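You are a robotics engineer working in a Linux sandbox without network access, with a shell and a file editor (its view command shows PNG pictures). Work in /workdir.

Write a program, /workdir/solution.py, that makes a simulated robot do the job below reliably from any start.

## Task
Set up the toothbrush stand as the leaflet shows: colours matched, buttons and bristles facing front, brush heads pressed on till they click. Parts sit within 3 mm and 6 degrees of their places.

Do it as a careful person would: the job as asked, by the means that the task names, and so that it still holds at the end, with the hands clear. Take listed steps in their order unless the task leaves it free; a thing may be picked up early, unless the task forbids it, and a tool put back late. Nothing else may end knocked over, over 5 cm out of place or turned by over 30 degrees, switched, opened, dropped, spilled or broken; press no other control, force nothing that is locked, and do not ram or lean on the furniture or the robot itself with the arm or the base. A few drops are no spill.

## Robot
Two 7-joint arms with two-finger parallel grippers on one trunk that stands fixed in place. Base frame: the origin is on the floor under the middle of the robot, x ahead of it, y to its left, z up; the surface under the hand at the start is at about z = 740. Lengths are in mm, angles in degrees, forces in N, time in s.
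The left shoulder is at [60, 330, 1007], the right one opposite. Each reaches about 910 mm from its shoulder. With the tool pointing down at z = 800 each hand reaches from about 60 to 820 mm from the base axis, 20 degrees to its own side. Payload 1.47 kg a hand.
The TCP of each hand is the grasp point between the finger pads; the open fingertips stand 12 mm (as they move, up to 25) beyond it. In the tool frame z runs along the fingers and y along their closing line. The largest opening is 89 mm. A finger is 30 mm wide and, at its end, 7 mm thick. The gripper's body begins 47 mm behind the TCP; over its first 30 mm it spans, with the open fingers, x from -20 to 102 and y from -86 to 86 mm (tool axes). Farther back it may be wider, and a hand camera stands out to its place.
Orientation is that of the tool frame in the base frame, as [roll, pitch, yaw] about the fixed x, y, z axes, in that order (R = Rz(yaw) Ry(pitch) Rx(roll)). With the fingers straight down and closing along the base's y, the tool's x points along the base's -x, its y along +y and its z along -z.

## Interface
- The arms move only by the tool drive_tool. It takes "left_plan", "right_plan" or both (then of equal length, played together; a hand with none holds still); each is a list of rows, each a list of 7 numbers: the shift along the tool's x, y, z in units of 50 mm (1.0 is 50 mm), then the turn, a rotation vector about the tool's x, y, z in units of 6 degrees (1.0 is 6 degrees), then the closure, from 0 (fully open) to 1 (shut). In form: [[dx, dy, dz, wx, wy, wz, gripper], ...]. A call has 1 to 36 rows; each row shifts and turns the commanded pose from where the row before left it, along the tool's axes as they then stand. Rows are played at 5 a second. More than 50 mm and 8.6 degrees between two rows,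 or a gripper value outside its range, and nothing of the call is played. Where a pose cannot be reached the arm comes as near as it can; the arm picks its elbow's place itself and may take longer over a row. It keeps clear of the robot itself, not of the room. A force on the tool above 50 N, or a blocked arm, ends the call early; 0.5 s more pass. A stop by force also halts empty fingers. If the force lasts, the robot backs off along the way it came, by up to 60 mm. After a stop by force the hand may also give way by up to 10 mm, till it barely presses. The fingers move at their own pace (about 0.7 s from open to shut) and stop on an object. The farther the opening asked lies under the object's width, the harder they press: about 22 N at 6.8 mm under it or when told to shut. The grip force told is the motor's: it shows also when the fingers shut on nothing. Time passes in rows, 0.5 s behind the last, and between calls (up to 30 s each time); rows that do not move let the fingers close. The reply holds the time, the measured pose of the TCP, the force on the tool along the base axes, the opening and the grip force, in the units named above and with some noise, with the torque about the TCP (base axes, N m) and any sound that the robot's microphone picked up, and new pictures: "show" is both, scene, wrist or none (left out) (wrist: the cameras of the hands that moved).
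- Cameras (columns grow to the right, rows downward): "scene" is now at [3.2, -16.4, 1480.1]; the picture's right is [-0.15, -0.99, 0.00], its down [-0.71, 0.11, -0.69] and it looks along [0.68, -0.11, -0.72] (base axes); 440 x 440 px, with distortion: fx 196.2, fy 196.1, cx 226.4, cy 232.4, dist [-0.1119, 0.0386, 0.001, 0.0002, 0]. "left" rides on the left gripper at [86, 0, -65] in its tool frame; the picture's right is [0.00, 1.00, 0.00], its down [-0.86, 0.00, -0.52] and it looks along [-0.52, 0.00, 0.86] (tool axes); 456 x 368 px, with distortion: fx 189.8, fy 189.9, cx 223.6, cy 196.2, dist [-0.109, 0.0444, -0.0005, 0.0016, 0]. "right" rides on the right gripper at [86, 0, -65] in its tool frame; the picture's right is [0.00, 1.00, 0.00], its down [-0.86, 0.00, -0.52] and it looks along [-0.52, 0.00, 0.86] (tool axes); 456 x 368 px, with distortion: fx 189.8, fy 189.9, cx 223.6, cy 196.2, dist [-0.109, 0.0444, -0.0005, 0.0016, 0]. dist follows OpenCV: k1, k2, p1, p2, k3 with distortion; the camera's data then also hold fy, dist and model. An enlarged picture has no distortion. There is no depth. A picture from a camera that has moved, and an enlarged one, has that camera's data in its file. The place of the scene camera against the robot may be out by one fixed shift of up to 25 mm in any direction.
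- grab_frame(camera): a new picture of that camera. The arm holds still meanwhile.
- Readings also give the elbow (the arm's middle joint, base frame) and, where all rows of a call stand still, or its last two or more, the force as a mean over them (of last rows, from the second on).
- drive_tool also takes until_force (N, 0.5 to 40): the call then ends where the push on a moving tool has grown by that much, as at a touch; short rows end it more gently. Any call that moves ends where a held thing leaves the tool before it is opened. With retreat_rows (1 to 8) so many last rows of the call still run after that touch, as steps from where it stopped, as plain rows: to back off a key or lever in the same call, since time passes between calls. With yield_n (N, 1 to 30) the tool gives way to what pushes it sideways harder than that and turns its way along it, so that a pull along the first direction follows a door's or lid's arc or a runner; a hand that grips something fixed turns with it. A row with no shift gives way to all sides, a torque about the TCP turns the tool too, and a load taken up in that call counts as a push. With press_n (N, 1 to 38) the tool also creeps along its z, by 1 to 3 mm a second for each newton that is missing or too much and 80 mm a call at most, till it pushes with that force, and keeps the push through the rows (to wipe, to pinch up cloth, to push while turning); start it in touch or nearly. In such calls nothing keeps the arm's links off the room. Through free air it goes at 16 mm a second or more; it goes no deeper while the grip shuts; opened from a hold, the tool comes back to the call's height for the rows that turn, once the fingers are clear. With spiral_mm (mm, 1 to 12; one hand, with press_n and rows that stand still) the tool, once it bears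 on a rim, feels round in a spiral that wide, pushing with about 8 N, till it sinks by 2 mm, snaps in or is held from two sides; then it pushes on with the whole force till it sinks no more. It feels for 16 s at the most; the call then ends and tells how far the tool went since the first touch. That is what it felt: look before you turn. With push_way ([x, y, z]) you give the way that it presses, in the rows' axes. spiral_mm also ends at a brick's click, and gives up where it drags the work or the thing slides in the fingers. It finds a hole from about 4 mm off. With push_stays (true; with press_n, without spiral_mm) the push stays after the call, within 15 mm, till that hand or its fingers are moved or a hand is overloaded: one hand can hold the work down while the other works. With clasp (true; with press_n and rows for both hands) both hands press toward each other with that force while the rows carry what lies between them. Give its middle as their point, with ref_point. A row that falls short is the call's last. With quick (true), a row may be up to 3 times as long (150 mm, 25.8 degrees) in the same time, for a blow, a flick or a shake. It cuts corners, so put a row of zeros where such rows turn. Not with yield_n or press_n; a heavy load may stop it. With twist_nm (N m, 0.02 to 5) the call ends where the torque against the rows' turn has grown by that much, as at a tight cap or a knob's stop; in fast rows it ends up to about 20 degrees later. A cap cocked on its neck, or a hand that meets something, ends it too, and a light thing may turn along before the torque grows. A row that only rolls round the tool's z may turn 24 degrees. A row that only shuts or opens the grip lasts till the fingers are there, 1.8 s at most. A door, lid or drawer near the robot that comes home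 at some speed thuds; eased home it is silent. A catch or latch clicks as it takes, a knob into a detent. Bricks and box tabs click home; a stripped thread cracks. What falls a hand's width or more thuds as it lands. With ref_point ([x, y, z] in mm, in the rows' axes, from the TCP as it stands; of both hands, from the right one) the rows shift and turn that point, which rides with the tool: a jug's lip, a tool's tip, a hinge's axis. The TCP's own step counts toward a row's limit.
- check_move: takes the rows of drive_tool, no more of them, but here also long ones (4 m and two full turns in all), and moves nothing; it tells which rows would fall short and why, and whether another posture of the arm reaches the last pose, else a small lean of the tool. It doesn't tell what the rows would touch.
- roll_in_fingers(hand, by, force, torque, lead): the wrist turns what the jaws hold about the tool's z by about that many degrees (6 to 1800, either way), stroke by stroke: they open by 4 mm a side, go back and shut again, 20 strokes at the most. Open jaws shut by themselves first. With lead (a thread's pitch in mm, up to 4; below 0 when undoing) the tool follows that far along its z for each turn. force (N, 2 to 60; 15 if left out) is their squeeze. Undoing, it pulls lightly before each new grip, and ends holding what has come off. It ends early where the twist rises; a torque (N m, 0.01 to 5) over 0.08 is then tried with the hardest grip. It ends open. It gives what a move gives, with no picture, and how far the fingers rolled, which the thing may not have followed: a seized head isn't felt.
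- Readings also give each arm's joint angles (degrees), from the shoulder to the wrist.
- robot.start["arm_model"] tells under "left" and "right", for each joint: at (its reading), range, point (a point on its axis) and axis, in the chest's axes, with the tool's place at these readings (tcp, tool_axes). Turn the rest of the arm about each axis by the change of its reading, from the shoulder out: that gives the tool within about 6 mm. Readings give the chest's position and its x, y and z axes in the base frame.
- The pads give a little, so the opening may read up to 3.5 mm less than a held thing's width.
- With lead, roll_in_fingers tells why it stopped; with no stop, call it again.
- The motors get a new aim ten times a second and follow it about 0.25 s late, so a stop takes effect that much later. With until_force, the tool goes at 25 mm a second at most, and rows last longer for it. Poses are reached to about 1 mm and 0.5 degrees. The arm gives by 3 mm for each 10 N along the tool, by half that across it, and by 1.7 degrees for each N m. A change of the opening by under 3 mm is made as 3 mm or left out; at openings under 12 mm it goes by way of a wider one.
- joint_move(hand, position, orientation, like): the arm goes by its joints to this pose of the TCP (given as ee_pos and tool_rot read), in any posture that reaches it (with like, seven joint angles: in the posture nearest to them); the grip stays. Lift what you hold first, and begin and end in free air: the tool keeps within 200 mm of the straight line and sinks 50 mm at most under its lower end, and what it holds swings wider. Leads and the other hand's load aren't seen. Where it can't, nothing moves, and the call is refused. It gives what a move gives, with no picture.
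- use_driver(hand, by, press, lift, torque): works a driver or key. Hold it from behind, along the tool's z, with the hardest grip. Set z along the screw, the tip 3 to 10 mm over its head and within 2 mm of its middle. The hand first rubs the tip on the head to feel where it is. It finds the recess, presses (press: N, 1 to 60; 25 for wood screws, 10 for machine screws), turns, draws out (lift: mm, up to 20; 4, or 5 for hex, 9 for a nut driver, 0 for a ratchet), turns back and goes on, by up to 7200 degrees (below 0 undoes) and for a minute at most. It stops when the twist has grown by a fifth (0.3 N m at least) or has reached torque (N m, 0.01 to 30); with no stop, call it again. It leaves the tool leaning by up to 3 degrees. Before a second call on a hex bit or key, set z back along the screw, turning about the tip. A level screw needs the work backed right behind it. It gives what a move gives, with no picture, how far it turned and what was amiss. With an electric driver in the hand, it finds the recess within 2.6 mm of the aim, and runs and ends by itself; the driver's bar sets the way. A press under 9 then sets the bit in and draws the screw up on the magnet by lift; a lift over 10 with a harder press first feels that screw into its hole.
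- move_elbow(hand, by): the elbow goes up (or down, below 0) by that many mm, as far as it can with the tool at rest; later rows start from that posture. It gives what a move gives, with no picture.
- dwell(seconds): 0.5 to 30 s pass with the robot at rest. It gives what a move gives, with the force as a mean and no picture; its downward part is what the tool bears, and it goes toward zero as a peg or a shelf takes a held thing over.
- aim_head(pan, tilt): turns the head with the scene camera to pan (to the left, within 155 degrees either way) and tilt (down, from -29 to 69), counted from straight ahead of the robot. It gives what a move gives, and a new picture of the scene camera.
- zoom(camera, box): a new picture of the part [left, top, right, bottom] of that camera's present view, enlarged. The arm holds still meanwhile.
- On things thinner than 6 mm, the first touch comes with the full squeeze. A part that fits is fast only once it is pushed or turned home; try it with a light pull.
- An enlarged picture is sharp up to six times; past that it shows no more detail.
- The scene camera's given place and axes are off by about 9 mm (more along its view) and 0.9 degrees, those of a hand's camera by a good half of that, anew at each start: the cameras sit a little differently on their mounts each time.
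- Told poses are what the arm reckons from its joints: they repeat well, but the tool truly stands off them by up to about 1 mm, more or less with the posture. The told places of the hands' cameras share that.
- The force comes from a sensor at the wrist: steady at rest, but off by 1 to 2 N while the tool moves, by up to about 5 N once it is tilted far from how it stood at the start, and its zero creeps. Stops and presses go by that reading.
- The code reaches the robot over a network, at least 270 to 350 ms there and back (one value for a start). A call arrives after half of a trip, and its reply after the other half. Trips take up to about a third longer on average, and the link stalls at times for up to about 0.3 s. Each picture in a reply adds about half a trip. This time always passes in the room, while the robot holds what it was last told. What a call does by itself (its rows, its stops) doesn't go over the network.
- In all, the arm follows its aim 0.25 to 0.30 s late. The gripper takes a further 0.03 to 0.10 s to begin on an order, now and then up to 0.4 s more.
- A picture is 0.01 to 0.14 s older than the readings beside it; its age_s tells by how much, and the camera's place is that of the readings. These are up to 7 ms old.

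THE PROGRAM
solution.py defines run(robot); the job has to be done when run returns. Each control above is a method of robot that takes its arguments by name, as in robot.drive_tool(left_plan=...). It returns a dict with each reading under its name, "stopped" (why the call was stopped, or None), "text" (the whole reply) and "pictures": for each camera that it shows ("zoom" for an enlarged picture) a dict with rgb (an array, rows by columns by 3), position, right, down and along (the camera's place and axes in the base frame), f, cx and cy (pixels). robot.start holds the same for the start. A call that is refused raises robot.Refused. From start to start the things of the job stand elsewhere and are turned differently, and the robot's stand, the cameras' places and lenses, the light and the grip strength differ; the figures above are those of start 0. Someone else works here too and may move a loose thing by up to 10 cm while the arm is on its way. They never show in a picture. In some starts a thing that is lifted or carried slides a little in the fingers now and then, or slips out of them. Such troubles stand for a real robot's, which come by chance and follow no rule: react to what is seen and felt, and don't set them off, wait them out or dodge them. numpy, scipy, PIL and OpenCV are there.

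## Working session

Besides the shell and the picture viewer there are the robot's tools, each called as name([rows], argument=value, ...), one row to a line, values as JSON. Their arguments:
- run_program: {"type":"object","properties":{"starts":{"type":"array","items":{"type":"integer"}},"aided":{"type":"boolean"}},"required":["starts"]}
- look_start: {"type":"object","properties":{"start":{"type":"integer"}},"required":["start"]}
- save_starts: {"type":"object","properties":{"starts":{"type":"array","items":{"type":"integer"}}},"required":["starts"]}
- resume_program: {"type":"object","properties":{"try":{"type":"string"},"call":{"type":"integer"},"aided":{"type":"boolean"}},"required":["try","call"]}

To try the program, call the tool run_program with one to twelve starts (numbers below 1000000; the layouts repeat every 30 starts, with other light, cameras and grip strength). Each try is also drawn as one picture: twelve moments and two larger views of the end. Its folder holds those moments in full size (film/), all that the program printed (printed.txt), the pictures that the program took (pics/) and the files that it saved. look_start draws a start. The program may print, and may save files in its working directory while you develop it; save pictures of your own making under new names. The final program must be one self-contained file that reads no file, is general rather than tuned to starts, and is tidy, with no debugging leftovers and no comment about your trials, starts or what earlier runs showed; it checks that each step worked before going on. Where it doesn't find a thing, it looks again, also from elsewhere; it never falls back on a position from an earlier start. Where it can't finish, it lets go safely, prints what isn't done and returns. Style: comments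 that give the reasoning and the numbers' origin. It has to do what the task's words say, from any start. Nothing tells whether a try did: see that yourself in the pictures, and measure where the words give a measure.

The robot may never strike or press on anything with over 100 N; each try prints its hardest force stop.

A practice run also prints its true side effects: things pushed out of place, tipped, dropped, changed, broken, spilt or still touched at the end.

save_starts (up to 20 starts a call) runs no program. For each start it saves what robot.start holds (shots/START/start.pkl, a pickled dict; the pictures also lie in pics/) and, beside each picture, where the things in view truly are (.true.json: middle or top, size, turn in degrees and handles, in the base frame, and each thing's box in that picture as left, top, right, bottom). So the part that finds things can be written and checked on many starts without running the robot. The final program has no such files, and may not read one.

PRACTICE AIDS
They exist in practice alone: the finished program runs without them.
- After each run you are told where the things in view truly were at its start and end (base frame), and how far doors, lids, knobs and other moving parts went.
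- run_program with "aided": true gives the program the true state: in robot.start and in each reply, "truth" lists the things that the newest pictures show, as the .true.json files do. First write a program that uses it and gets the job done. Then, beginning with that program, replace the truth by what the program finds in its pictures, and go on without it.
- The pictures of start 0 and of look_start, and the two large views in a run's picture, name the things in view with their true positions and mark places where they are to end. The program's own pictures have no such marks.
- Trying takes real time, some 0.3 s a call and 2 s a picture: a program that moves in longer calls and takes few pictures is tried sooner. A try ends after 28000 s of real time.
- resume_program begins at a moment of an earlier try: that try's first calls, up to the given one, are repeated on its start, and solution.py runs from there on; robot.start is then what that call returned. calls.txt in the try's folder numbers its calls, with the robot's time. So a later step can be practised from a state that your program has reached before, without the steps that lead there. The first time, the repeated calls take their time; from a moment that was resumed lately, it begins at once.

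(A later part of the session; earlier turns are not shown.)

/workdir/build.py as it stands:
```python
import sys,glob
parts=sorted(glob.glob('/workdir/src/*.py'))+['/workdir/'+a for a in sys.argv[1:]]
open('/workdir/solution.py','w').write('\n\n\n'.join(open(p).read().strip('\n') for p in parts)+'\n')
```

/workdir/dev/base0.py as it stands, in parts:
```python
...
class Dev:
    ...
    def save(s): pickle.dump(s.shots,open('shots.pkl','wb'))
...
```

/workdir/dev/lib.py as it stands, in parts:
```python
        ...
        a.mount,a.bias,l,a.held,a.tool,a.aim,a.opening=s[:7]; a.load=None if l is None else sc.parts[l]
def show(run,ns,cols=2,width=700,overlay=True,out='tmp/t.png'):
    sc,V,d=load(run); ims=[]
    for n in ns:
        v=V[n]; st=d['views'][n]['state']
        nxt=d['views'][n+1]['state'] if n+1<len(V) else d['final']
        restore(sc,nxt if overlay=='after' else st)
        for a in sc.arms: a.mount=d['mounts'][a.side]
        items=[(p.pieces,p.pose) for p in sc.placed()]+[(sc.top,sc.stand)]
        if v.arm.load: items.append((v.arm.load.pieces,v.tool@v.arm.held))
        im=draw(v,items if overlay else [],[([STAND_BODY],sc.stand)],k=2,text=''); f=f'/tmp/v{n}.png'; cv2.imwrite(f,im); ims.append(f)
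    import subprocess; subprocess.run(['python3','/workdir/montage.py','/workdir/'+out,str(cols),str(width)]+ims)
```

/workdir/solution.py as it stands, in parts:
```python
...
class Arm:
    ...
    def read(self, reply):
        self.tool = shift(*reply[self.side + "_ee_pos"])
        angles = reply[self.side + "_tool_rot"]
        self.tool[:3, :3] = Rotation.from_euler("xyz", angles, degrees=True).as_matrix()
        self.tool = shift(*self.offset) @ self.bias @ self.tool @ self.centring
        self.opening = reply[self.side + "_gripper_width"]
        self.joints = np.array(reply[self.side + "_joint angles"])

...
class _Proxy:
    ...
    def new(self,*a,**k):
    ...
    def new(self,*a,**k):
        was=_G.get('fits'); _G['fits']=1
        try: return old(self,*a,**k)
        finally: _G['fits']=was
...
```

run_program(starts=[76,48,45], aided=true)

```text
start 76: the program ran to its end; ended at 223 s after 103 calls; force stops 0; side effects: none; picture: runs/036_start76/film.png
truly, at the start (base frame, mm): toothbrush handle middle [625.0, 264.0, 821.0], turned -114.0 degrees; name ring middle [427.0, 180.0, 754.0], turned -89.0 degrees; bristle hood middle [575.0, 224.0, 756.0], turned -93.0 degrees; toothbrush handle middle [627.0, 184.0, 821.0], turned -74.0 degrees; name ring middle [424.0, 340.0, 754.0], turned -89.0 degrees; bristle hood middle [516.0, 180.0, 756.0], turned -141.0 degrees; toothbrush handle middle [624.0, 344.0, 821.0], turned -59.0 degrees; name ring middle [426.0, 260.0, 754.0], turned -89.0 degrees; bristle hood middle [486.0, 341.0, 756.0], turned -89.0 degrees; drip pan middle [420.0, -330.0, 751.0], turned -88.0 degrees; mint paste tube middle [568.0, -244.0, 806.0], turned -88.0 degrees; sand timer middle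 [521.0, -272.0, 787.0], turned -128.0 degrees; rinsing beaker middle [518.0, -387.0, 782.0], turned -54.0 degrees; click-on brush head middle [552.0, 343.0, 780.0], turned -89.0 degrees; click-on brush head middle [553.0, 263.0, 780.0], turned -89.0 degrees; click-on brush head middle [555.0, 183.0, 780.0], turned -89.0 degrees
truly, at the end (base frame, mm): toothbrush handle middle [625.0, 264.0, 821.0], turned -114.0 degrees; name ring middle [427.0, 180.0, 754.0], turned -89.0 degrees; bristle hood middle [575.0, 224.0, 756.0], turned -93.0 degrees; toothbrush handle middle [627.0, 184.0, 821.0], turned -74.0 degrees; name ring middle [424.0, 340.0, 754.0], turned -89.0 degrees; bristle hood middle [516.0, 180.0, 756.0], turned -141.0 degrees; toothbrush handle middle [624.0, 344.0, 821.0], turned -59.0 degrees; name ring middle [426.0, 260.0, 754.0], turned -89.0 degrees; bristle hood middle [486.0, 341.0, 756.0], turned -89.0 degrees; drip pan middle [516.0, -34.0, 753.0], turned -90.0 degrees; mint paste tube middle [568.0, -244.0, 806.0], turned -88.0 degrees; sand timer middle [521.0, -272.0, 787.0], turned -128.0 degrees; rinsing beaker middle [518.0, -387.0, 782.0], turned -54.0 degrees; click-on brush head middle [552.0, 343.0, 780.0], turned -89.0 degrees; click-on brush head middle [553.0, 263.0, 780.0], turned -89.0 degrees; click-on brush head middle [555.0, 183.0, 780.0], turned -89.0 degrees

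start 48: the program ran to its end; ended at 275 s after 133 calls; force stops 0; side effects: none; picture: runs/036_start48/film.png
truly, at the start (base frame, mm): toothbrush handle middle [515.0, 205.0, 821.0], turned -115.0 degrees; name ring middle [315.0, 125.0, 754.0], turned -90.0 degrees; bristle hood middle [395.0, 233.0, 756.0], turned -77.0 degrees; toothbrush handle middle [515.0, 125.0, 821.0], turned -75.0 degrees; name ring middle [315.0, 285.0, 754.0], turned -90.0 degrees; bristle hood middle [377.0, 125.0, 756.0], turned -90.0 degrees; toothbrush handle middle [515.0, 285.0, 821.0], turned -60.0 degrees; name ring middle [315.0, 205.0, 754.0], turned -90.0 degrees; bristle hood middle [377.0, 285.0, 756.0], turned -90.0 degrees; drip pan middle [320.0, -366.0, 751.0], turned -91.0 degrees; mint paste tube middle [472.0, -288.0, 806.0], turned -91.0 degrees; sand timer middle [412.0, -312.0, 787.0], turned -172.0 degrees; rinsing beaker middle [470.0, -438.0, 782.0], turned -91.0 degrees; click-on brush head middle [443.0, 285.0, 780.0], turned -90.0 degrees; click-on brush head middle [443.0, 205.0, 780.0], turned -90.0 degrees; click-on brush head middle [443.0, 125.0, 780.0], turned -90.0 degrees
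truly, at the end (base frame, mm): toothbrush handle middle [515.0, 205.0, 821.0], turned -115.0 degrees; name ring middle [315.0, 125.0, 754.0], turned -90.0 degrees; bristle hood middle [395.0, 233.0, 756.0], turned -77.0 degrees; toothbrush handle middle [515.0, 125.0, 821.0], turned -75.0 degrees; name ring middle [315.0, 285.0, 754.0], turned -90.0 degrees; bristle hood middle [377.0, 125.0, 756.0], turned -90.0 degrees; toothbrush handle middle [515.0, 285.0, 821.0], turned -60.0 degrees; name ring middle [315.0, 205.0, 754.0], turned -90.0 degrees; bristle hood middle [377.0, 285.0, 756.0], turned -90.0 degrees; drip pan middle [417.0, -84.0, 753.0], turned -90.0 degrees; mint paste tube middle [472.0, -288.0, 806.0], turned -91.0 degrees; sand timer middle [412.0, -312.0, 787.0], turned -172.0 degrees; rinsing beaker middle [470.0, -438.0, 782.0], turned -91.0 degrees; click-on brush head middle [443.0, 285.0, 780.0], turned -90.0 degrees; click-on brush head middle [443.0, 205.0, 780.0], turned -90.0 degrees; click-on brush head middle [443.0, 125.0, 780.0], turned -90.0 degrees

start 45: the program ran to its end; ended at 196 s after 97 calls; force stops 0; side effects: none; picture: runs/036_start45/film.png
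truly, at the start (base frame, mm): toothbrush handle middle [715.0, 255.0, 821.0], turned -115.0 degrees; name ring middle [515.0, 175.0, 754.0], turned -90.0 degrees; bristle hood middle [664.0, 215.0, 756.0], turned -90.0 degrees; toothbrush handle middle [715.0, 175.0, 821.0], turned -75.0 degrees; name ring middle [515.0, 335.0, 754.0], turned -90.0 degrees; bristle hood middle [577.0, 175.0, 756.0], turned -90.0 degrees; toothbrush handle middle [715.0, 335.0, 821.0], turned -60.0 degrees; name ring middle [515.0, 255.0, 754.0], turned -90.0 degrees; bristle hood middle [577.0, 335.0, 756.0], turned -90.0 degrees; drip pan middle [510.0, -320.0, 751.0], turned -94.0 degrees; mint paste tube middle [627.0, -240.0, 806.0], turned -15.0 degrees; sand timer middle [599.0, -323.0, 787.0], turned -93.0 degrees; rinsing beaker middle [606.0, -381.0, 782.0], turned 172.0 degrees; click-on brush head middle [643.0, 335.0, 780.0], turned -90.0 degrees; click-on brush head middle [643.0, 255.0, 780.0], turned -90.0 degrees; click-on brush head middle [643.0, 175.0, 780.0], turned -90.0 degrees
truly, at the end (base frame, mm): toothbrush handle middle [715.0, 255.0, 821.0], turned -115.0 degrees; name ring middle [515.0, 175.0, 754.0], turned -90.0 degrees; bristle hood middle [664.0, 215.0, 756.0], turned -90.0 degrees; toothbrush handle middle [715.0, 175.0, 821.0], turned -75.0 degrees; name ring middle [515.0, 335.0, 754.0], turned -90.0 degrees; bristle hood middle [577.0, 175.0, 756.0], turned -90.0 degrees; toothbrush handle middle [715.0, 335.0, 821.0], turned -60.0 degrees; name ring middle [515.0, 255.0, 754.0], turned -90.0 degrees; bristle hood middle [577.0, 335.0, 756.0], turned -90.0 degrees; drip pan middle [615.0, -35.0, 753.0], turned -90.0 degrees; mint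 paste tube middle [627.0, -240.0, 806.0], turned -15.0 degrees; sand timer middle [600.0, -323.0, 787.0], turned -93.0 degrees; rinsing beaker middle [606.0, -381.0, 782.0], turned 172.0 degrees; click-on brush head middle [643.0, 335.0, 780.0], turned -90.0 degrees; click-on brush head middle [643.0, 255.0, 780.0], turned -90.0 degrees; click-on brush head middle [643.0, 175.0, 780.0], turned -90.0 degrees
```

```bash
cd /workdir && cp /tmp/solution_035.py solution.py; for r in 76 48 45; do echo == $r; grep -A400 "install drip pan" runs/036_start$r/log.txt | grep -E "push_home|until_force': 4.0|< at_home|< look_at_stand|RESULT|PRINT|TRUTH|> approach" | cut -c1-170; done
```

```text
== 76
  < at_home False off seat [ -95.94 -296.03   -1.28    0.      0.      2.42] | off home [ -95.94 -296.03   -1.28    0.      0.      2.42] 
  > approach right drip pan
    > push_home right drip pan
      # 88 t 185.6 drive r 36 {'until_force': 4.0} [447.8 -33.5 775.7] F [-0.1  0.1 -1. ] w 18.1  
      # 89 t 192.3 drive r 29 {'until_force': 4.0} [477.4 -33.7 775. ] F [-0.6  0.   0.4] w 18.1  
    < push_home True  
    < look_at_stand v24 [525.33 -35.45 781.    -0.01  -0.    -0.05] 
  < at_home True off seat [-0.19  0.78 -0.07 -0.   -0.   -0.08] | off home [-0.19  0.78 -0.07 -0.   -0.   -0.08] 
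    < at_home True off seat [-0.52  0.85 -0.02 -0.   -0.   -0.07] | off home [-0.52  0.85 -0.02 -0.   -0.   -0.07] 
  < at_home True off seat [-0.52  0.85 -0.02 -0.   -0.   -0.07] | off home [-0.52  0.85 -0.02 -0.   -0.   -0.07] 
RESULT True 1 [525.33 -35.45 781.    -0.01  -0.    -0.05]
< look_at_stand v26 [525.37 -35.41 781.    -0.01  -0.    -0.09] 
TRUTH [('drip pan', [516.0, -34.0, 753.0], -90.0)]
== 48
  < at_home False off seat [ -95.87 -279.79   -1.87   -0.01   -0.     -0.73] | off home [ -95.87 -279.79   -1.87   -0.01   -0.     -0.73] 
  > approach right drip pan
    > push_home right drip pan
      # 86 t 181.8 drive r 36 {'until_force': 4.0} [317.4 -84.2 775.2] F [-0.4  0.2 -1. ] w 18.0 stopped in row 10  
      # 87 t 183.4 drive r 36 {'until_force': 4.0} [317.6 -84.3 775.4] F [-0.5  0.1 -0.5] w 18.0 stopped in row 3  
    < push_home False  
    > push_home right drip pan
      # 93 t 192.4 drive r 36 {'until_force': 4.0} [313.4 -83.8 773.7] F [-0.7  0.5 -0.2] w 18.0 stopped in row 7  
      # 94 t 194.1 drive r 36 {'until_force': 4.0} [313.4 -83.8 773.7] F [-0.8  0.2 -0.5] w 18.0 stopped in row 4  
    < push_home False  
    > push_home right drip pan
      # 99 t 207.4 drive r 36 {'until_force': 4.0} [345.3 -84.  775.8] F [ 0.1  0.4 -0.9] w 18.0  
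      # 100 t 214.0 drive r 28 {'until_force': 4.0} [373.5 -83.5 775.7] F [ 0.4  0.2 -0.3] w 18.0  
    < push_home True  
    < look_at_stand v25 [425.08 -85.4  781.     0.01   0.    -0.08] 
  < at_home False off seat [-2.13  0.9  -0.06 -0.   -0.   -0.1 ] | off home [-2.13  0.9  -0.06 -0.   -0.   -0.1 ] 
  > approach left drip pan
  > push_home left drip pan
    # 120 t 250.6 drive l 4 {'until_force': 4.0} [376.7 -83.7 773.6] F [-0.3 -1.4  0.1] w 18.0  
  < push_home True  
    < look_at_stand v28 [424.34 -85.49 781.     0.01   0.    -0.07] 
  < at_home True off seat [ 1.22  0.55 -0.01  0.    0.   -0.06] | off home [ 1.22  0.55 -0.01  0.    0.   -0.06] 
    < at_home True off seat [ 1.5   0.66 -0.03 -0.   -0.   -0.05] | off home [ 1.5   0.66 -0.03 -0.   -0.   -0.05] 
  < at_home True off seat [ 1.5   0.66 -0.03 -0.   -0.   -0.05] | off home [ 1.5   0.66 -0.03 -0.   -0.   -0.05] 
RESULT True 2 [424.34 -85.49 781.     0.01   0.    -0.07]
< look_at_stand v30 [425.22 -85.38 781.     0.01   0.    -0.1 ] 
TRUTH [('drip pan', [417.0, -84.0, 753.0], -90.0)]
== 45
  < at_home False off seat [-106.96 -283.42   -2.02   -0.      0.     -3.58] | off home [-106.96 -283.42   -2.02   -0.      0.     -3.58] 
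  > approach right drip pan
    > push_home right drip pan
      # 84 t 170.8 drive r 36 {'until_force': 4.0} [546.9 -34.3 774.7] F [ 0.5 -0.1 -1. ] w 18.0  
      # 85 t 177.4 drive r 29 {'until_force': 4.0} [575.9 -34.7 774.9] F [ 0.6  0.  -1. ] w 18.0  
    < push_home True  
    < look_at_stand v24 [624.99 -36.15 781.     0.    -0.     0.01] 
  < at_home True off seat [-0.68  0.37 -0.04 -0.   -0.   -0.05] | off home [-0.68  0.37 -0.04 -0.   -0.   -0.05] 
    < at_home True off seat [-0.4   0.46 -0.02 -0.   -0.   -0.05] | off home [-0.4   0.46 -0.02 -0.   -0.   -0.05] 
  < at_home True off seat [-0.4   0.46 -0.02 -0.   -0.   -0.05] | off home [-0.4   0.46 -0.02 -0.   -0.   -0.05] 
RESULT True 1 [624.99 -36.15 781.     0.    -0.     0.01]
< look_at_stand v26 [624.82 -36.03 781.     0.    -0.     0.03] 
TRUTH [('drip pan', [615.0, -35.0, 753.0], -90.0)]
```

```bash
cd /workdir && export OMP_NUM_THREADS=1 && python3 build.py && cp solution.py /tmp/solution_037.py && python3 -m py_compile solution.py && diff /tmp/solution_035.py solution.py; awk 'length>120' solution.py; grep -c -E "pickle|_G\[|truth" solution.py
```

```text
748a749
>         self.trips = 0           # how often it has been brought or pushed home
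824c825
<     travel, slack, proud = 64.0, 2.0, 2.2
---
>     travel, slack = 64.0, 2.0
828a830,835
>     @property
>     def proud(self):
>         """Just after a push it is seen in one picture with the stand, to within 0.4 mm; later
>         looks are coarser. Pushing it again and again would only shift the stand."""
>         return 1.0 if self.trips < 3 and not self.done else 2.2
> 
1923c1930,1931
<         way, left = self.way(part), self.short_of_seat(part, arm.tool @ arm.held)
---
>         way, left = self.way(part), max(self.short_of_seat(part, arm.tool @ arm.held), 1.5)
>         part.trips += 1
0
```

run_program(starts=[150,153,156,159,162,165,168,171,174,177])

```text
start 150: the program ran to its end; ended at 901 s after 486 calls; force stops 0; side effects: none; picture: runs/037_start150/film.png
truly, at the start (base frame, mm): toothbrush handle middle [674.0, 262.0, 821.0], turned -114.0 degrees; name ring middle [475.0, 178.0, 754.0], turned -89.0 degrees; bristle hood middle [509.0, 267.0, 756.0], turned 112.0 degrees; toothbrush handle middle [675.0, 182.0, 821.0], turned -74.0 degrees; name ring middle [473.0, 338.0, 754.0], turned -89.0 degrees; bristle hood middle [565.0, 157.0, 756.0], turned 101.0 degrees; toothbrush handle middle [673.0, 342.0, 821.0], turned -59.0 degrees; name ring middle [474.0, 258.0, 754.0], turned -89.0 degrees; bristle hood middle [535.0, 339.0, 756.0], turned -89.0 degrees; drip pan middle [484.0, -325.0, 751.0], turned -90.0 degrees; mint paste tube middle [637.0, -288.0, 806.0], turned -144.0 degrees; sand timer middle [575.0, -256.0, 787.0], turned -84.0 degrees; rinsing beaker middle [635.0, -395.0, 782.0], turned -90.0 degrees; click-on brush head middle [601.0, 341.0, 780.0], turned -89.0 degrees;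 click-on brush head middle [602.0, 261.0, 780.0], turned -89.0 degrees; click-on brush head middle [603.0, 181.0, 780.0], turned -89.0 degrees
truly, at the end (base frame, mm): toothbrush handle middle [576.0, 37.0, 840.0], turned -91.0 degrees; name ring middle [576.0, 37.0, 896.0], turned -103.0 degrees; bristle hood middle [572.0, 37.0, 961.0], turned 89.0 degrees; toothbrush handle middle [576.0, -35.0, 840.0], turned -90.0 degrees; name ring middle [576.0, -35.0, 895.0], turned -117.0 degrees; bristle hood middle [572.0, -35.0, 961.0], turned 89.0 degrees; toothbrush handle middle [576.0, -107.0, 840.0], turned -89.0 degrees; name ring middle [576.0, -106.0, 896.0], turned -119.0 degrees; bristle hood middle [573.0, -106.0, 961.0], turned -89.0 degrees; drip pan middle [566.0, -35.0, 753.0], turned -90.0 degrees; mint paste tube middle [640.0, 51.0, 826.0], turned -90.0 degrees; sand timer middle [640.0, -8.0, 806.0], turned -69.0 degrees; rinsing beaker middle [640.0, -88.0, 819.0], turned -60.0 degrees; click-on brush head middle [574.0, 37.0, 934.0], turned -90.0 degrees; click-on brush head middle [574.0, -35.0, 934.0], turned -91.0 degrees; click-on brush head middle [574.0, -107.0, 934.0], turned -90.0 degrees
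The toothbrush stand is set up.

start 153: the program ran to its end; ended at 918 s after 514 calls; force stops 0; side effects: none; picture: runs/037_start153/film.png
truly, at the start (base frame, mm): toothbrush handle middle [515.0, 405.0, 821.0], turned -115.0 degrees; name ring middle [315.0, 325.0, 754.0], turned -90.0 degrees; bristle hood middle [400.0, 433.0, 756.0], turned 51.0 degrees; toothbrush handle middle [515.0, 325.0, 821.0], turned -75.0 degrees; name ring middle [315.0, 485.0, 754.0], turned -90.0 degrees; bristle hood middle [377.0, 325.0, 756.0], turned -90.0 degrees; toothbrush handle middle [515.0, 485.0, 821.0], turned -60.0 degrees; name ring middle [315.0, 405.0, 754.0], turned -90.0 degrees; bristle hood middle [377.0, 485.0, 756.0], turned -90.0 degrees; drip pan middle [334.0, -175.0, 751.0], turned -90.0 degrees; mint paste tube middle [485.0, -95.0, 806.0], turned -90.0 degrees; sand timer middle [409.0, -195.0, 787.0], turned -112.0 degrees; rinsing beaker middle [485.0, -245.0, 782.0], turned -90.0 degrees; click-on brush head middle [443.0, 485.0, 780.0], turned -90.0 degrees; click-on brush head middle [443.0, 405.0, 780.0], turned -90.0 degrees; click-on brush head middle [443.0, 325.0, 780.0], turned -90.0 degrees
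truly, at the end (base frame, mm): toothbrush handle middle [426.0, 187.0, 840.0], turned -91.0 degrees; name ring middle [426.0, 186.0, 895.0], turned -105.0 degrees; bristle hood middle [422.0, 186.0, 961.0], turned 91.0 degrees; toothbrush handle middle [426.0, 115.0, 840.0], turned -90.0 degrees; name ring middle [425.0, 115.0, 896.0], turned -149.0 degrees; bristle hood middle [422.0, 115.0, 961.0], turned -88.0 degrees; toothbrush handle middle [426.0, 43.0, 840.0], turned -89.0 degrees; name ring middle [426.0, 43.0, 896.0], turned -150.0 degrees; bristle hood middle [422.0, 43.0, 961.0], turned -88.0 degrees; drip pan middle [416.0, 116.0, 753.0], turned -90.0 degrees; mint paste tube middle [490.0, 201.0, 826.0], turned -90.0 degrees; sand timer middle [491.0, 142.0, 806.0], turned -83.0 degrees; rinsing beaker middle [490.0, 61.0, 819.0], turned -60.0 degrees; click-on brush head middle [424.0, 186.0, 934.0], turned -90.0 degrees; click-on brush head middle [424.0, 115.0, 934.0], turned -90.0 degrees; click-on brush head middle [424.0, 43.0, 934.0], turned -90.0 degrees
The toothbrush stand is set up.

start 156: the program ran to its end; ended at 915 s after 487 calls; force stops 0; side effects: none; picture: runs/037_start156/film.png
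truly, at the start (base frame, mm): toothbrush handle middle [615.0, 355.0, 821.0], turned -115.0 degrees; name ring middle [415.0, 275.0, 754.0], turned -90.0 degrees; bristle hood middle [540.0, 399.0, 756.0], turned 104.0 degrees; toothbrush handle middle [615.0, 275.0, 821.0], turned -75.0 degrees; name ring middle [415.0, 435.0, 754.0], turned -90.0 degrees; bristle hood middle [491.0, 274.0, 756.0], turned -131.0 degrees; toothbrush handle middle [615.0, 435.0, 821.0], turned -60.0 degrees; name ring middle [415.0, 355.0, 754.0], turned -90.0 degrees; bristle hood middle [477.0, 435.0, 756.0], turned -90.0 degrees; drip pan middle [430.0, -214.0, 751.0], turned -96.0 degrees; mint paste tube middle [589.0, -151.0, 806.0], turned -96.0 degrees; sand timer middle [524.0, -166.0, 787.0], turned 97.0 degrees; rinsing beaker middle [523.0, -283.0, 782.0], turned 17.0 degrees; click-on brush head middle [543.0, 435.0, 780.0], turned -90.0 degrees; click-on brush head middle [543.0, 355.0, 780.0], turned -90.0 degrees; click-on brush head middle [543.0, 275.0, 780.0], turned -90.0 degrees
truly, at the end (base frame, mm): toothbrush handle middle [526.0, 137.0, 840.0], turned -91.0 degrees; name ring middle [526.0, 137.0, 895.0], turned -106.0 degrees; bristle hood middle [522.0, 136.0, 961.0], turned 91.0 degrees; toothbrush handle middle [526.0, 65.0, 840.0], turned -89.0 degrees; name ring middle [526.0, 65.0, 896.0], turned -137.0 degrees; bristle hood middle [523.0, 65.0, 961.0], turned -89.0 degrees; toothbrush handle middle [526.0, -6.0, 840.0], turned -89.0 degrees; name ring middle [526.0, -6.0, 896.0], turned -134.0 degrees; bristle hood middle [522.0, -6.0, 961.0], turned -88.0 degrees; drip pan middle [516.0, 65.0, 753.0], turned -90.0 degrees; mint paste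 tube middle [590.0, 152.0, 826.0], turned -90.0 degrees; sand timer middle [591.0, 91.0, 806.0], turned 112.0 degrees; rinsing beaker middle [590.0, 12.0, 819.0], turned 47.0 degrees; click-on brush head middle [524.0, 137.0, 934.0], turned -90.0 degrees; click-on brush head middle [524.0, -6.0, 934.0], turned -90.0 degrees; click-on brush head middle [524.0, 65.0, 934.0], turned -90.0 degrees
The toothbrush stand is set up.

start 159: the program ran to its end; ended at 1067 s after 592 calls; force stops 0; side effects: none; picture: runs/037_start159/film.png
truly, at the start (base frame, mm): toothbrush handle middle [565.0, 305.0, 821.0], turned -115.0 degrees; name ring middle [365.0, 225.0, 754.0], turned -90.0 degrees; bristle hood middle [437.0, 270.0, 756.0], turned 66.0 degrees; toothbrush handle middle [565.0, 225.0, 821.0], turned -75.0 degrees; name ring middle [365.0, 385.0, 754.0], turned -90.0 degrees; bristle hood middle [447.0, 204.0, 756.0], turned -171.0 degrees; toothbrush handle middle [565.0, 385.0, 821.0], turned -60.0 degrees; name ring middle [365.0, 305.0, 754.0], turned -90.0 degrees; bristle hood middle [427.0, 385.0, 756.0], turned -90.0 degrees; drip pan middle [384.0, -275.0, 751.0], turned -90.0 degrees; mint paste tube middle [504.0, -201.0, 806.0], turned -16.0 degrees; sand timer middle [535.0, -270.0, 787.0], turned -90.0 degrees; rinsing beaker middle [478.0, -275.0, 782.0], turned 80.0 degrees; click-on brush head middle [493.0, 385.0, 780.0], turned -90.0 degrees; click-on brush head middle [493.0, 305.0, 780.0], turned -90.0 degrees; click-on brush head middle [493.0, 225.0, 780.0], turned -90.0 degrees
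truly, at the end (base frame, mm): toothbrush handle middle [476.0, 87.0, 840.0], turned -90.0 degrees; name ring middle [476.0, 87.0, 895.0], turned -102.0 degrees; bristle hood middle [472.0, 87.0, 961.0], turned 91.0 degrees; toothbrush handle middle [476.0, 15.0, 840.0], turned -91.0 degrees; name ring middle [476.0, 15.0, 896.0], turned -135.0 degrees; bristle hood middle [472.0, 15.0, 961.0], turned 91.0 degrees; toothbrush handle middle [476.0, -57.0, 840.0], turned -91.0 degrees; name ring middle [476.0, -58.0, 895.0], turned -135.0 degrees; bristle hood middle [472.0, -57.0, 961.0], turned -89.0 degrees; drip pan middle [466.0, 15.0, 753.0], turned -90.0 degrees; mint paste tube middle [540.0, 101.0, 826.0], turned -90.0 degrees; sand timer middle [540.0, 41.0, 806.0], turned -60.0 degrees; rinsing beaker middle [540.0, -38.0, 819.0], turned 110.0 degrees; click-on brush head middle [474.0, 87.0, 934.0], turned -90.0 degrees; click-on brush head middle [474.0, 15.0, 934.0], turned -91.0 degrees; click-on brush head middle [474.0, -57.0, 934.0], turned -90.0 degrees
The toothbrush stand is set up.

start 162: the program ran to its end; ended at 889 s after 489 calls; force stops 0; side effects: none; picture: runs/037_start162/film.png
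truly, at the start (base frame, mm): toothbrush handle middle [565.0, 305.0, 821.0], turned -115.0 degrees; name ring middle [365.0, 225.0, 754.0], turned -90.0 degrees; bristle hood middle [394.0, 338.0, 756.0], turned 125.0 degrees; toothbrush handle middle [565.0, 225.0, 821.0], turned -75.0 degrees; name ring middle [365.0, 385.0, 754.0], turned -90.0 degrees; bristle hood middle [452.0, 218.0, 756.0], turned -154.0 degrees; toothbrush handle middle [565.0, 385.0, 821.0], turned -60.0 degrees; name ring middle [365.0, 305.0, 754.0], turned -90.0 degrees; bristle hood middle [427.0, 385.0, 756.0], turned -90.0 degrees; drip pan middle [377.0, -264.0, 751.0], turned -94.0 degrees; mint paste tube middle [541.0, -237.0, 806.0], turned 77.0 degrees; sand timer middle [463.0, -285.0, 787.0], turned 12.0 degrees; rinsing beaker middle [523.0, -344.0, 782.0], turned -94.0 degrees; click-on brush head middle [493.0, 385.0, 780.0], turned -90.0 degrees; click-on brush head middle [493.0, 305.0, 780.0], turned -90.0 degrees; click-on brush head middle [493.0, 225.0, 780.0], turned -90.0 degrees
truly, at the end (base frame, mm): toothbrush handle middle [476.0, 87.0, 840.0], turned -90.0 degrees; name ring middle [476.0, 87.0, 895.0], turned -104.0 degrees; bristle hood middle [472.0, 87.0, 961.0], turned 90.0 degrees; toothbrush handle middle [476.0, 15.0, 840.0], turned -90.0 degrees; name ring middle [477.0, 16.0, 896.0], turned -135.0 degrees; bristle hood middle [473.0, 15.0, 961.0], turned -89.0 degrees; toothbrush handle middle [476.0, -56.0, 840.0], turned -88.0 degrees; name ring middle [476.0, -56.0, 896.0], turned -135.0 degrees; bristle hood middle [472.0, -56.0, 960.0], turned -90.0 degrees; drip pan middle [466.0, 15.0, 753.0], turned -90.0 degrees; mint paste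 tube middle [540.0, 102.0, 826.0], turned -90.0 degrees; sand timer middle [541.0, 41.0, 806.0], turned 43.0 degrees; rinsing beaker middle [540.0, -38.0, 819.0], turned -63.0 degrees; click-on brush head middle [474.0, 15.0, 934.0], turned -90.0 degrees; click-on brush head middle [474.0, -56.0, 934.0], turned -90.0 degrees; click-on brush head middle [474.0, 87.0, 934.0], turned -90.0 degrees
The toothbrush stand is set up.

start 165: the program ran to its end; ended at 948 s after 504 calls; force stops 0; side effects: none; picture: runs/037_start165/film.png
truly, at the start (base frame, mm): toothbrush handle middle [715.0, 255.0, 821.0], turned -115.0 degrees; name ring middle [515.0, 175.0, 754.0], turned -90.0 degrees; bristle hood middle [664.0, 215.0, 756.0], turned -90.0 degrees; toothbrush handle middle [715.0, 175.0, 821.0], turned -75.0 degrees; name ring middle [515.0, 335.0, 754.0], turned -90.0 degrees; bristle hood middle [577.0, 175.0, 756.0], turned -90.0 degrees; toothbrush handle middle [715.0, 335.0, 821.0], turned -60.0 degrees; name ring middle [515.0, 255.0, 754.0], turned -90.0 degrees; bristle hood middle [577.0, 335.0, 756.0], turned -90.0 degrees; drip pan middle [510.0, -320.0, 751.0], turned -94.0 degrees; mint paste tube middle [627.0, -240.0, 806.0], turned -15.0 degrees; sand timer middle [599.0, -323.0, 787.0], turned -93.0 degrees; rinsing beaker middle [606.0, -381.0, 782.0], turned 172.0 degrees; click-on brush head middle [643.0, 335.0, 780.0], turned -90.0 degrees; click-on brush head middle [643.0, 255.0, 780.0], turned -90.0 degrees; click-on brush head middle [643.0, 175.0, 780.0], turned -90.0 degrees
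truly, at the end (base frame, mm): toothbrush handle middle [626.0, 37.0, 840.0], turned -90.0 degrees; name ring middle [625.0, 37.0, 896.0], turned -104.0 degrees; bristle hood middle [622.0, 36.0, 961.0], turned -88.0 degrees; toothbrush handle middle [626.0, -34.0, 840.0], turned -89.0 degrees; name ring middle [626.0, -34.0, 896.0], turned -119.0 degrees; bristle hood middle [622.0, -35.0, 961.0], turned -87.0 degrees; toothbrush handle middle [626.0, -107.0, 840.0], turned -89.0 degrees; name ring middle [626.0, -107.0, 896.0], turned -119.0 degrees; bristle hood middle [622.0, -106.0, 961.0], turned -91.0 degrees; drip pan middle [616.0, -34.0, 753.0], turned -90.0 degrees; mint paste tube middle [690.0, 52.0, 826.0], turned -90.0 degrees; sand timer middle [691.0, -9.0, 806.0], turned -108.0 degrees; rinsing beaker middle [690.0, -88.0, 819.0], turned -159.0 degrees; click-on brush head middle [624.0, 37.0, 934.0], turned -90.0 degrees; click-on brush head middle [624.0, -34.0, 934.0], turned -91.0 degrees; click-on brush head middle [624.0, -107.0, 934.0], turned -90.0 degrees
paste tube: no grip suits both its place and its seat
The toothbrush stand is set up.

start 168: the program ran to its end; ended at 937 s after 494 calls; force stops 0; side effects: none; picture: runs/037_start168/film.png
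truly, at the start (base frame, mm): toothbrush handle middle [515.0, 205.0, 821.0], turned -115.0 degrees; name ring middle [315.0, 125.0, 754.0], turned -90.0 degrees; bristle hood middle [395.0, 233.0, 756.0], turned -77.0 degrees; toothbrush handle middle [515.0, 125.0, 821.0], turned -75.0 degrees; name ring middle [315.0, 285.0, 754.0], turned -90.0 degrees; bristle hood middle [377.0, 125.0, 756.0], turned -90.0 degrees; toothbrush handle middle [515.0, 285.0, 821.0], turned -60.0 degrees; name ring middle [315.0, 205.0, 754.0], turned -90.0 degrees; bristle hood middle [377.0, 285.0, 756.0], turned -90.0 degrees; drip pan middle [320.0, -366.0, 751.0], turned -91.0 degrees; mint paste tube middle [472.0, -288.0, 806.0], turned -91.0 degrees; sand timer middle [412.0, -312.0, 787.0], turned -172.0 degrees; rinsing beaker middle [470.0, -438.0, 782.0], turned -91.0 degrees; click-on brush head middle [443.0, 285.0, 780.0], turned -90.0 degrees; click-on brush head middle [443.0, 205.0, 780.0], turned -90.0 degrees; click-on brush head middle [443.0, 125.0, 780.0], turned -90.0 degrees
truly, at the end (base frame, mm): toothbrush handle middle [427.0, -13.0, 840.0], turned -91.0 degrees; name ring middle [427.0, -13.0, 896.0], turned -90.0 degrees; bristle hood middle [423.0, -13.0, 961.0], turned -89.0 degrees; toothbrush handle middle [426.0, -84.0, 840.0], turned -90.0 degrees; name ring middle [426.0, -85.0, 895.0], turned -135.0 degrees; bristle hood middle [423.0, -84.0, 961.0], turned -90.0 degrees; toothbrush handle middle [426.0, -156.0, 840.0], turned -90.0 degrees; name ring middle [426.0, -156.0, 896.0], turned -119.0 degrees; bristle hood middle [423.0, -157.0, 961.0], turned -88.0 degrees; drip pan middle [416.0, -85.0, 753.0], turned -90.0 degrees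; mint paste tube middle [491.0, 2.0, 826.0], turned -90.0 degrees; sand timer middle [491.0, -58.0, 806.0], turned -143.0 degrees; rinsing beaker middle [491.0, -138.0, 819.0], turned -46.0 degrees; click-on brush head middle [425.0, -13.0, 934.0], turned -90.0 degrees; click-on brush head middle [424.0, -84.0, 934.0], turned -90.0 degrees; click-on brush head middle [424.0, -156.0, 934.0], turned -90.0 degrees
The toothbrush stand is set up.

start 171: the program ran to its end; ended at 929 s after 518 calls; force stops 0; side effects: none; picture: runs/037_start171/film.png
truly, at the start (base frame, mm): toothbrush handle middle [565.0, 305.0, 821.0], turned -115.0 degrees; name ring middle [365.0, 225.0, 754.0], turned -90.0 degrees; bristle hood middle [460.0, 245.0, 756.0], turned -18.0 degrees; toothbrush handle middle [565.0, 225.0, 821.0], turned -75.0 degrees; name ring middle [365.0, 385.0, 754.0], turned -90.0 degrees; bristle hood middle [427.0, 225.0, 756.0], turned -90.0 degrees; toothbrush handle middle [565.0, 385.0, 821.0], turned -60.0 degrees; name ring middle [365.0, 305.0, 754.0], turned -90.0 degrees; bristle hood middle [427.0, 385.0, 756.0], turned -90.0 degrees; drip pan middle [373.0, -269.0, 751.0], turned -97.0 degrees; mint paste tube middle [471.0, -191.0, 806.0], turned -83.0 degrees; sand timer middle [454.0, -314.0, 787.0], turned 71.0 degrees; rinsing beaker middle [523.0, -289.0, 782.0], turned -18.0 degrees; click-on brush head middle [493.0, 385.0, 780.0], turned -90.0 degrees; click-on brush head middle [493.0, 305.0, 780.0], turned -90.0 degrees; click-on brush head middle [493.0, 225.0, 780.0], turned -90.0 degrees
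truly, at the end (base frame, mm): toothbrush handle middle [476.0, 88.0, 840.0], turned -90.0 degrees; name ring middle [476.0, 87.0, 896.0], turned -105.0 degrees; bristle hood middle [473.0, 88.0, 961.0], turned -89.0 degrees; toothbrush handle middle [476.0, 15.0, 840.0], turned -90.0 degrees; name ring middle [476.0, 15.0, 895.0], turned -135.0 degrees; bristle hood middle [472.0, 15.0, 961.0], turned -89.0 degrees; toothbrush handle middle [476.0, -57.0, 840.0], turned -89.0 degrees; name ring middle [476.0, -57.0, 895.0], turned -135.0 degrees; bristle hood middle [472.0, -57.0, 961.0], turned -90.0 degrees; drip pan middle [466.0, 16.0, 753.0], turned -90.0 degrees; mint paste tube middle [540.0, 102.0, 826.0], turned -90.0 degrees; sand timer middle [540.0, 41.0, 806.0], turned 101.0 degrees; rinsing beaker middle [541.0, -38.0, 819.0], turned 12.0 degrees; click-on brush head middle [474.0, 15.0, 934.0], turned -90.0 degrees; click-on brush head middle [474.0, -57.0, 934.0], turned -91.0 degrees; click-on brush head middle [474.0, 88.0, 934.0], turned -90.0 degrees
pink hood: it is no longer where it was
The toothbrush stand is set up.

start 174: the program ran to its end; ended at 1043 s after 577 calls; force stops 0; side effects: none; picture: runs/037_start174/film.png
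truly, at the start (base frame, mm): toothbrush handle middle [565.0, 305.0, 821.0], turned -115.0 degrees; name ring middle [365.0, 225.0, 754.0], turned -90.0 degrees; bristle hood middle [429.0, 346.0, 756.0], turned -86.0 degrees; toothbrush handle middle [565.0, 225.0, 821.0], turned -75.0 degrees; name ring middle [365.0, 385.0, 754.0], turned -90.0 degrees; bristle hood middle [419.0, 227.0, 756.0], turned -177.0 degrees; toothbrush handle middle [565.0, 385.0, 821.0], turned -60.0 degrees; name ring middle [365.0, 305.0, 754.0], turned -90.0 degrees; bristle hood middle [427.0, 385.0, 756.0], turned -90.0 degrees; drip pan middle [376.0, -271.0, 751.0], turned -91.0 degrees; mint paste tube middle [498.0, -195.0, 806.0], turned 22.0 degrees; sand timer middle [476.0, -278.0, 787.0], turned 58.0 degrees; rinsing beaker middle [526.0, -344.0, 782.0], turned -91.0 degrees; click-on brush head middle [493.0, 385.0, 780.0], turned -90.0 degrees; click-on brush head middle [493.0, 305.0, 780.0], turned -90.0 degrees; click-on brush head middle [493.0, 225.0, 780.0], turned -90.0 degrees
truly, at the end (base frame, mm): toothbrush handle middle [476.0, 87.0, 840.0], turned -89.0 degrees; name ring middle [476.0, 87.0, 896.0], turned -103.0 degrees; bristle hood middle [472.0, 87.0, 961.0], turned -88.0 degrees; toothbrush handle middle [476.0, 15.0, 840.0], turned -90.0 degrees; name ring middle [476.0, 15.0, 896.0], turned -135.0 degrees; bristle hood middle [472.0, 16.0, 961.0], turned 89.0 degrees; toothbrush handle middle [476.0, -57.0, 840.0], turned -90.0 degrees; name ring middle [476.0, -57.0, 895.0], turned -135.0 degrees; bristle hood middle [473.0, -58.0, 961.0], turned -90.0 degrees; drip pan middle [466.0, 16.0, 753.0], turned -90.0 degrees; mint paste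 tube middle [540.0, 101.0, 826.0], turned -90.0 degrees; sand timer middle [541.0, 41.0, 806.0], turned 78.0 degrees; rinsing beaker middle [540.0, -39.0, 819.0], turned -61.0 degrees; click-on brush head middle [474.0, 87.0, 934.0], turned -90.0 degrees; click-on brush head middle [474.0, -57.0, 934.0], turned -91.0 degrees; click-on brush head middle [474.0, 15.0, 934.0], turned -91.0 degrees
drip pan: the held thing left the tool
paste tube: the held thing left the tool
The toothbrush stand is set up.

start 177: the program ran to its end; ended at 962 s after 525 calls; force stops 0; side effects: none; picture: runs/037_start177/film.png
truly, at the start (base frame, mm): toothbrush handle middle [565.0, 355.0, 821.0], turned -115.0 degrees; name ring middle [365.0, 275.0, 754.0], turned -90.0 degrees; bristle hood middle [438.0, 316.0, 756.0], turned -78.0 degrees; toothbrush handle middle [565.0, 275.0, 821.0], turned -75.0 degrees; name ring middle [365.0, 435.0, 754.0], turned -90.0 degrees; bristle hood middle [427.0, 275.0, 756.0], turned -90.0 degrees; toothbrush handle middle [565.0, 435.0, 821.0], turned -60.0 degrees; name ring middle [365.0, 355.0, 754.0], turned -90.0 degrees; bristle hood middle [427.0, 435.0, 756.0], turned -90.0 degrees; drip pan middle [349.0, -216.0, 751.0], turned -93.0 degrees; mint paste tube middle [453.0, -144.0, 806.0], turned 146.0 degrees; sand timer middle [436.0, -225.0, 787.0], turned 43.0 degrees; rinsing beaker middle [496.0, -295.0, 782.0], turned -93.0 degrees; click-on brush head middle [493.0, 435.0, 780.0], turned -90.0 degrees; click-on brush head middle [493.0, 355.0, 780.0], turned -90.0 degrees; click-on brush head middle [493.0, 275.0, 780.0], turned -90.0 degrees
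truly, at the end (base frame, mm): toothbrush handle middle [476.0, 137.0, 840.0], turned -90.0 degrees; name ring middle [476.0, 138.0, 896.0], turned -103.0 degrees; bristle hood middle [473.0, 137.0, 961.0], turned -89.0 degrees; toothbrush handle middle [476.0, 65.0, 840.0], turned -89.0 degrees; name ring middle [476.0, 65.0, 896.0], turned -134.0 degrees; bristle hood middle [473.0, 65.0, 961.0], turned -88.0 degrees; toothbrush handle middle [476.0, -7.0, 840.0], turned -90.0 degrees; name ring middle [476.0, -7.0, 896.0], turned -135.0 degrees; bristle hood middle [472.0, -8.0, 961.0], turned -89.0 degrees; drip pan middle [466.0, 65.0, 753.0], turned -90.0 degrees; mint paste tube middle [540.0, 151.0, 826.0], turned -90.0 degrees; sand timer middle [541.0, 91.0, 806.0], turned 73.0 degrees; rinsing beaker middle [540.0, 11.0, 819.0], turned -63.0 degrees; click-on brush head middle [474.0, 137.0, 934.0], turned -90.0 degrees; click-on brush head middle [474.0, 65.0, 934.0], turned -90.0 degrees; click-on brush head middle [474.0, -7.0, 934.0], turned -90.0 degrees
green hood: it is no longer where it was
The toothbrush stand is set up.
```

```bash
cd /workdir && export OMP_NUM_THREADS=1 && cmp solution.py runs/037_start150/solution.py && echo same && python3 - <<'E'
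s=open('dev/t60.py').read()
D={
150:"576 37 840;576 -35 840;576 -107 840;576 37 896;576 -35 895;576 -106 896;572 37 961;572 -35 961;573 -106 961;566 -35 753;640 51 826;640 -8 806;640 -88 819;574 37 934;574 -35 934;574 -107 934",
153:"426 187 840;426 115 840;426 43 840;426 186 895;425 115 896;426 43 896;422 186 961;422 115 961;422 43 961;416 116 753;490 201 826;491 142 806;490 61 819;424 186 934;424 115 934;424 43 934",
156:"526 137 840;526 65 840;526 -6 840;526 137 895;526 65 896;526 -6 896;522 136 961;523 65 961;522 -6 961;516 65 753;590 152 826;591 91 806;590 12 819;524 137 934;524 65 934;524 -6 934",
159:"476 87 840;476 15 840;476 -57 840;476 87 895;476 15 896;476 -58 895;472 87 961;472 15 961;472 -57 961;466 15 753;540 101 826;540 41 806;540 -38 819;474 87 934;474 15 934;474 -57 934",
162:"476 87 840;476 15 840;476 -56 840;476 87 895;477 16 896;476 -56 896;472 87 961;473 15 961;472 -56 960;466 15 753;540 102 826;541 41 806;540 -38 819;474 87 934;474 15 934;474 -56 934",
165:"626 37 840;626 -34 840;626 -107 840;625 37 896;626 -34 896;626 -107 896;622 36 961;622 -35 961;622 -106 961;616 -34 753;690 52 826;691 -9 806;690 -88 819;624 37 934;624 -34 934;624 -107 934",
168:"427 -13 840;426 -84 840;426 -156 840;427 -13 896;426 -85 895;426 -156 896;423 -13 961;423 -84 961;423 -157 961;416 -85 753;491 2 826;491 -58 806;491 -138 819;425 -13 934;424 -84 934;424 -156 934",
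171:"476 88 840;476 15 840;476 -57 840;476 87 896;476 15 895;476 -57 895;473 88 961;472 15 961;472 -57 961;466 16 753;540 102 826;540 41 806;541 -38 819;474 88 934;474 15 934;474 -57 934",
174:"476 87 840;476 15 840;476 -57 840;476 87 896;476 15 896;476 -57 895;472 87 961;472 16 961;473 -58 961;466 16 753;540 101 826;541 41 806;540 -39 819;474 87 934;474 15 934;474 -57 934",
177:"476 137 840;476 65 840;476 -7 840;476 138 896;476 65 896;476 -7 896;473 137 961;473 65 961;472 -8 961;466 65 753;540 151 826;541 91 806;540 11 819;474 137 934;474 65 934;474 -7 934"}
import numpy as np
exec(s[s.index('ys=(72'):])
from PIL import Image, ImageDraw
import glob
H=300
rows=[]
for k in D:
    fs=sorted(glob.glob(f'runs/037_start{k}/pics/*_zoom.png'))[-10:]
    rows.append((k,fs))
def tile(f,label,W=190):
    p=Image.open(f).convert('RGB'); s=W/max(p.size); p=p.resize((int(p.width*s),int(p.height*s)),Image.LANCZOS)
    ImageDraw.Draw(p).text((3,3),label,fill=(255,255,0)); return p
im=Image.new('RGB',(190*10,165*10))
for r,(k,fs) in enumerate(rows):
    for c,f in enumerate(fs): im.paste(tile(f,f'{k} {f[-12:-9]}'),(c*190,r*165))
im.save('tmp/t.png')
E
```

```text
same
150 [576.1 -34.8] 0.14 worst other hg 1.2 pan [-0.1 -0.2  0. ] 0.2
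153 [426.  114.9] 0.06 worst other timer 1.5 pan [-0.   1.2  0. ] 1.2
156 [526.1  65.3] 0.05 worst other hb 1.4 pan [-0.1 -0.3  0. ] 0.3
159 [476.  15.] 0.06 worst other Rg 1.1 pan [-0.  0.  0.] 0.0
162 [476.2  15.5] 0.02 worst other Rp 1.1 pan [-0.2 -0.5  0. ] 0.5
165 [626.  -34.7] 0.1 worst other hb 1.4 pan [-0.   0.7  0. ] 0.7
168 [426.6 -84.4] -0.15 worst other hg 1.0 pan [-0.6 -0.7  0. ] 0.9
171 [476.1  15.3] 0.05 worst other hb 1.3 pan [-0.1  0.7  0. ] 0.7
174 [476.1  15. ] 0.05 worst other hg 1.4 pan [-0.1  1.   0. ] 1.0
177 [476.2  65. ] -0.08 worst other Rb 1.1 pan [-0.2 -0.   0. ] 0.2
```

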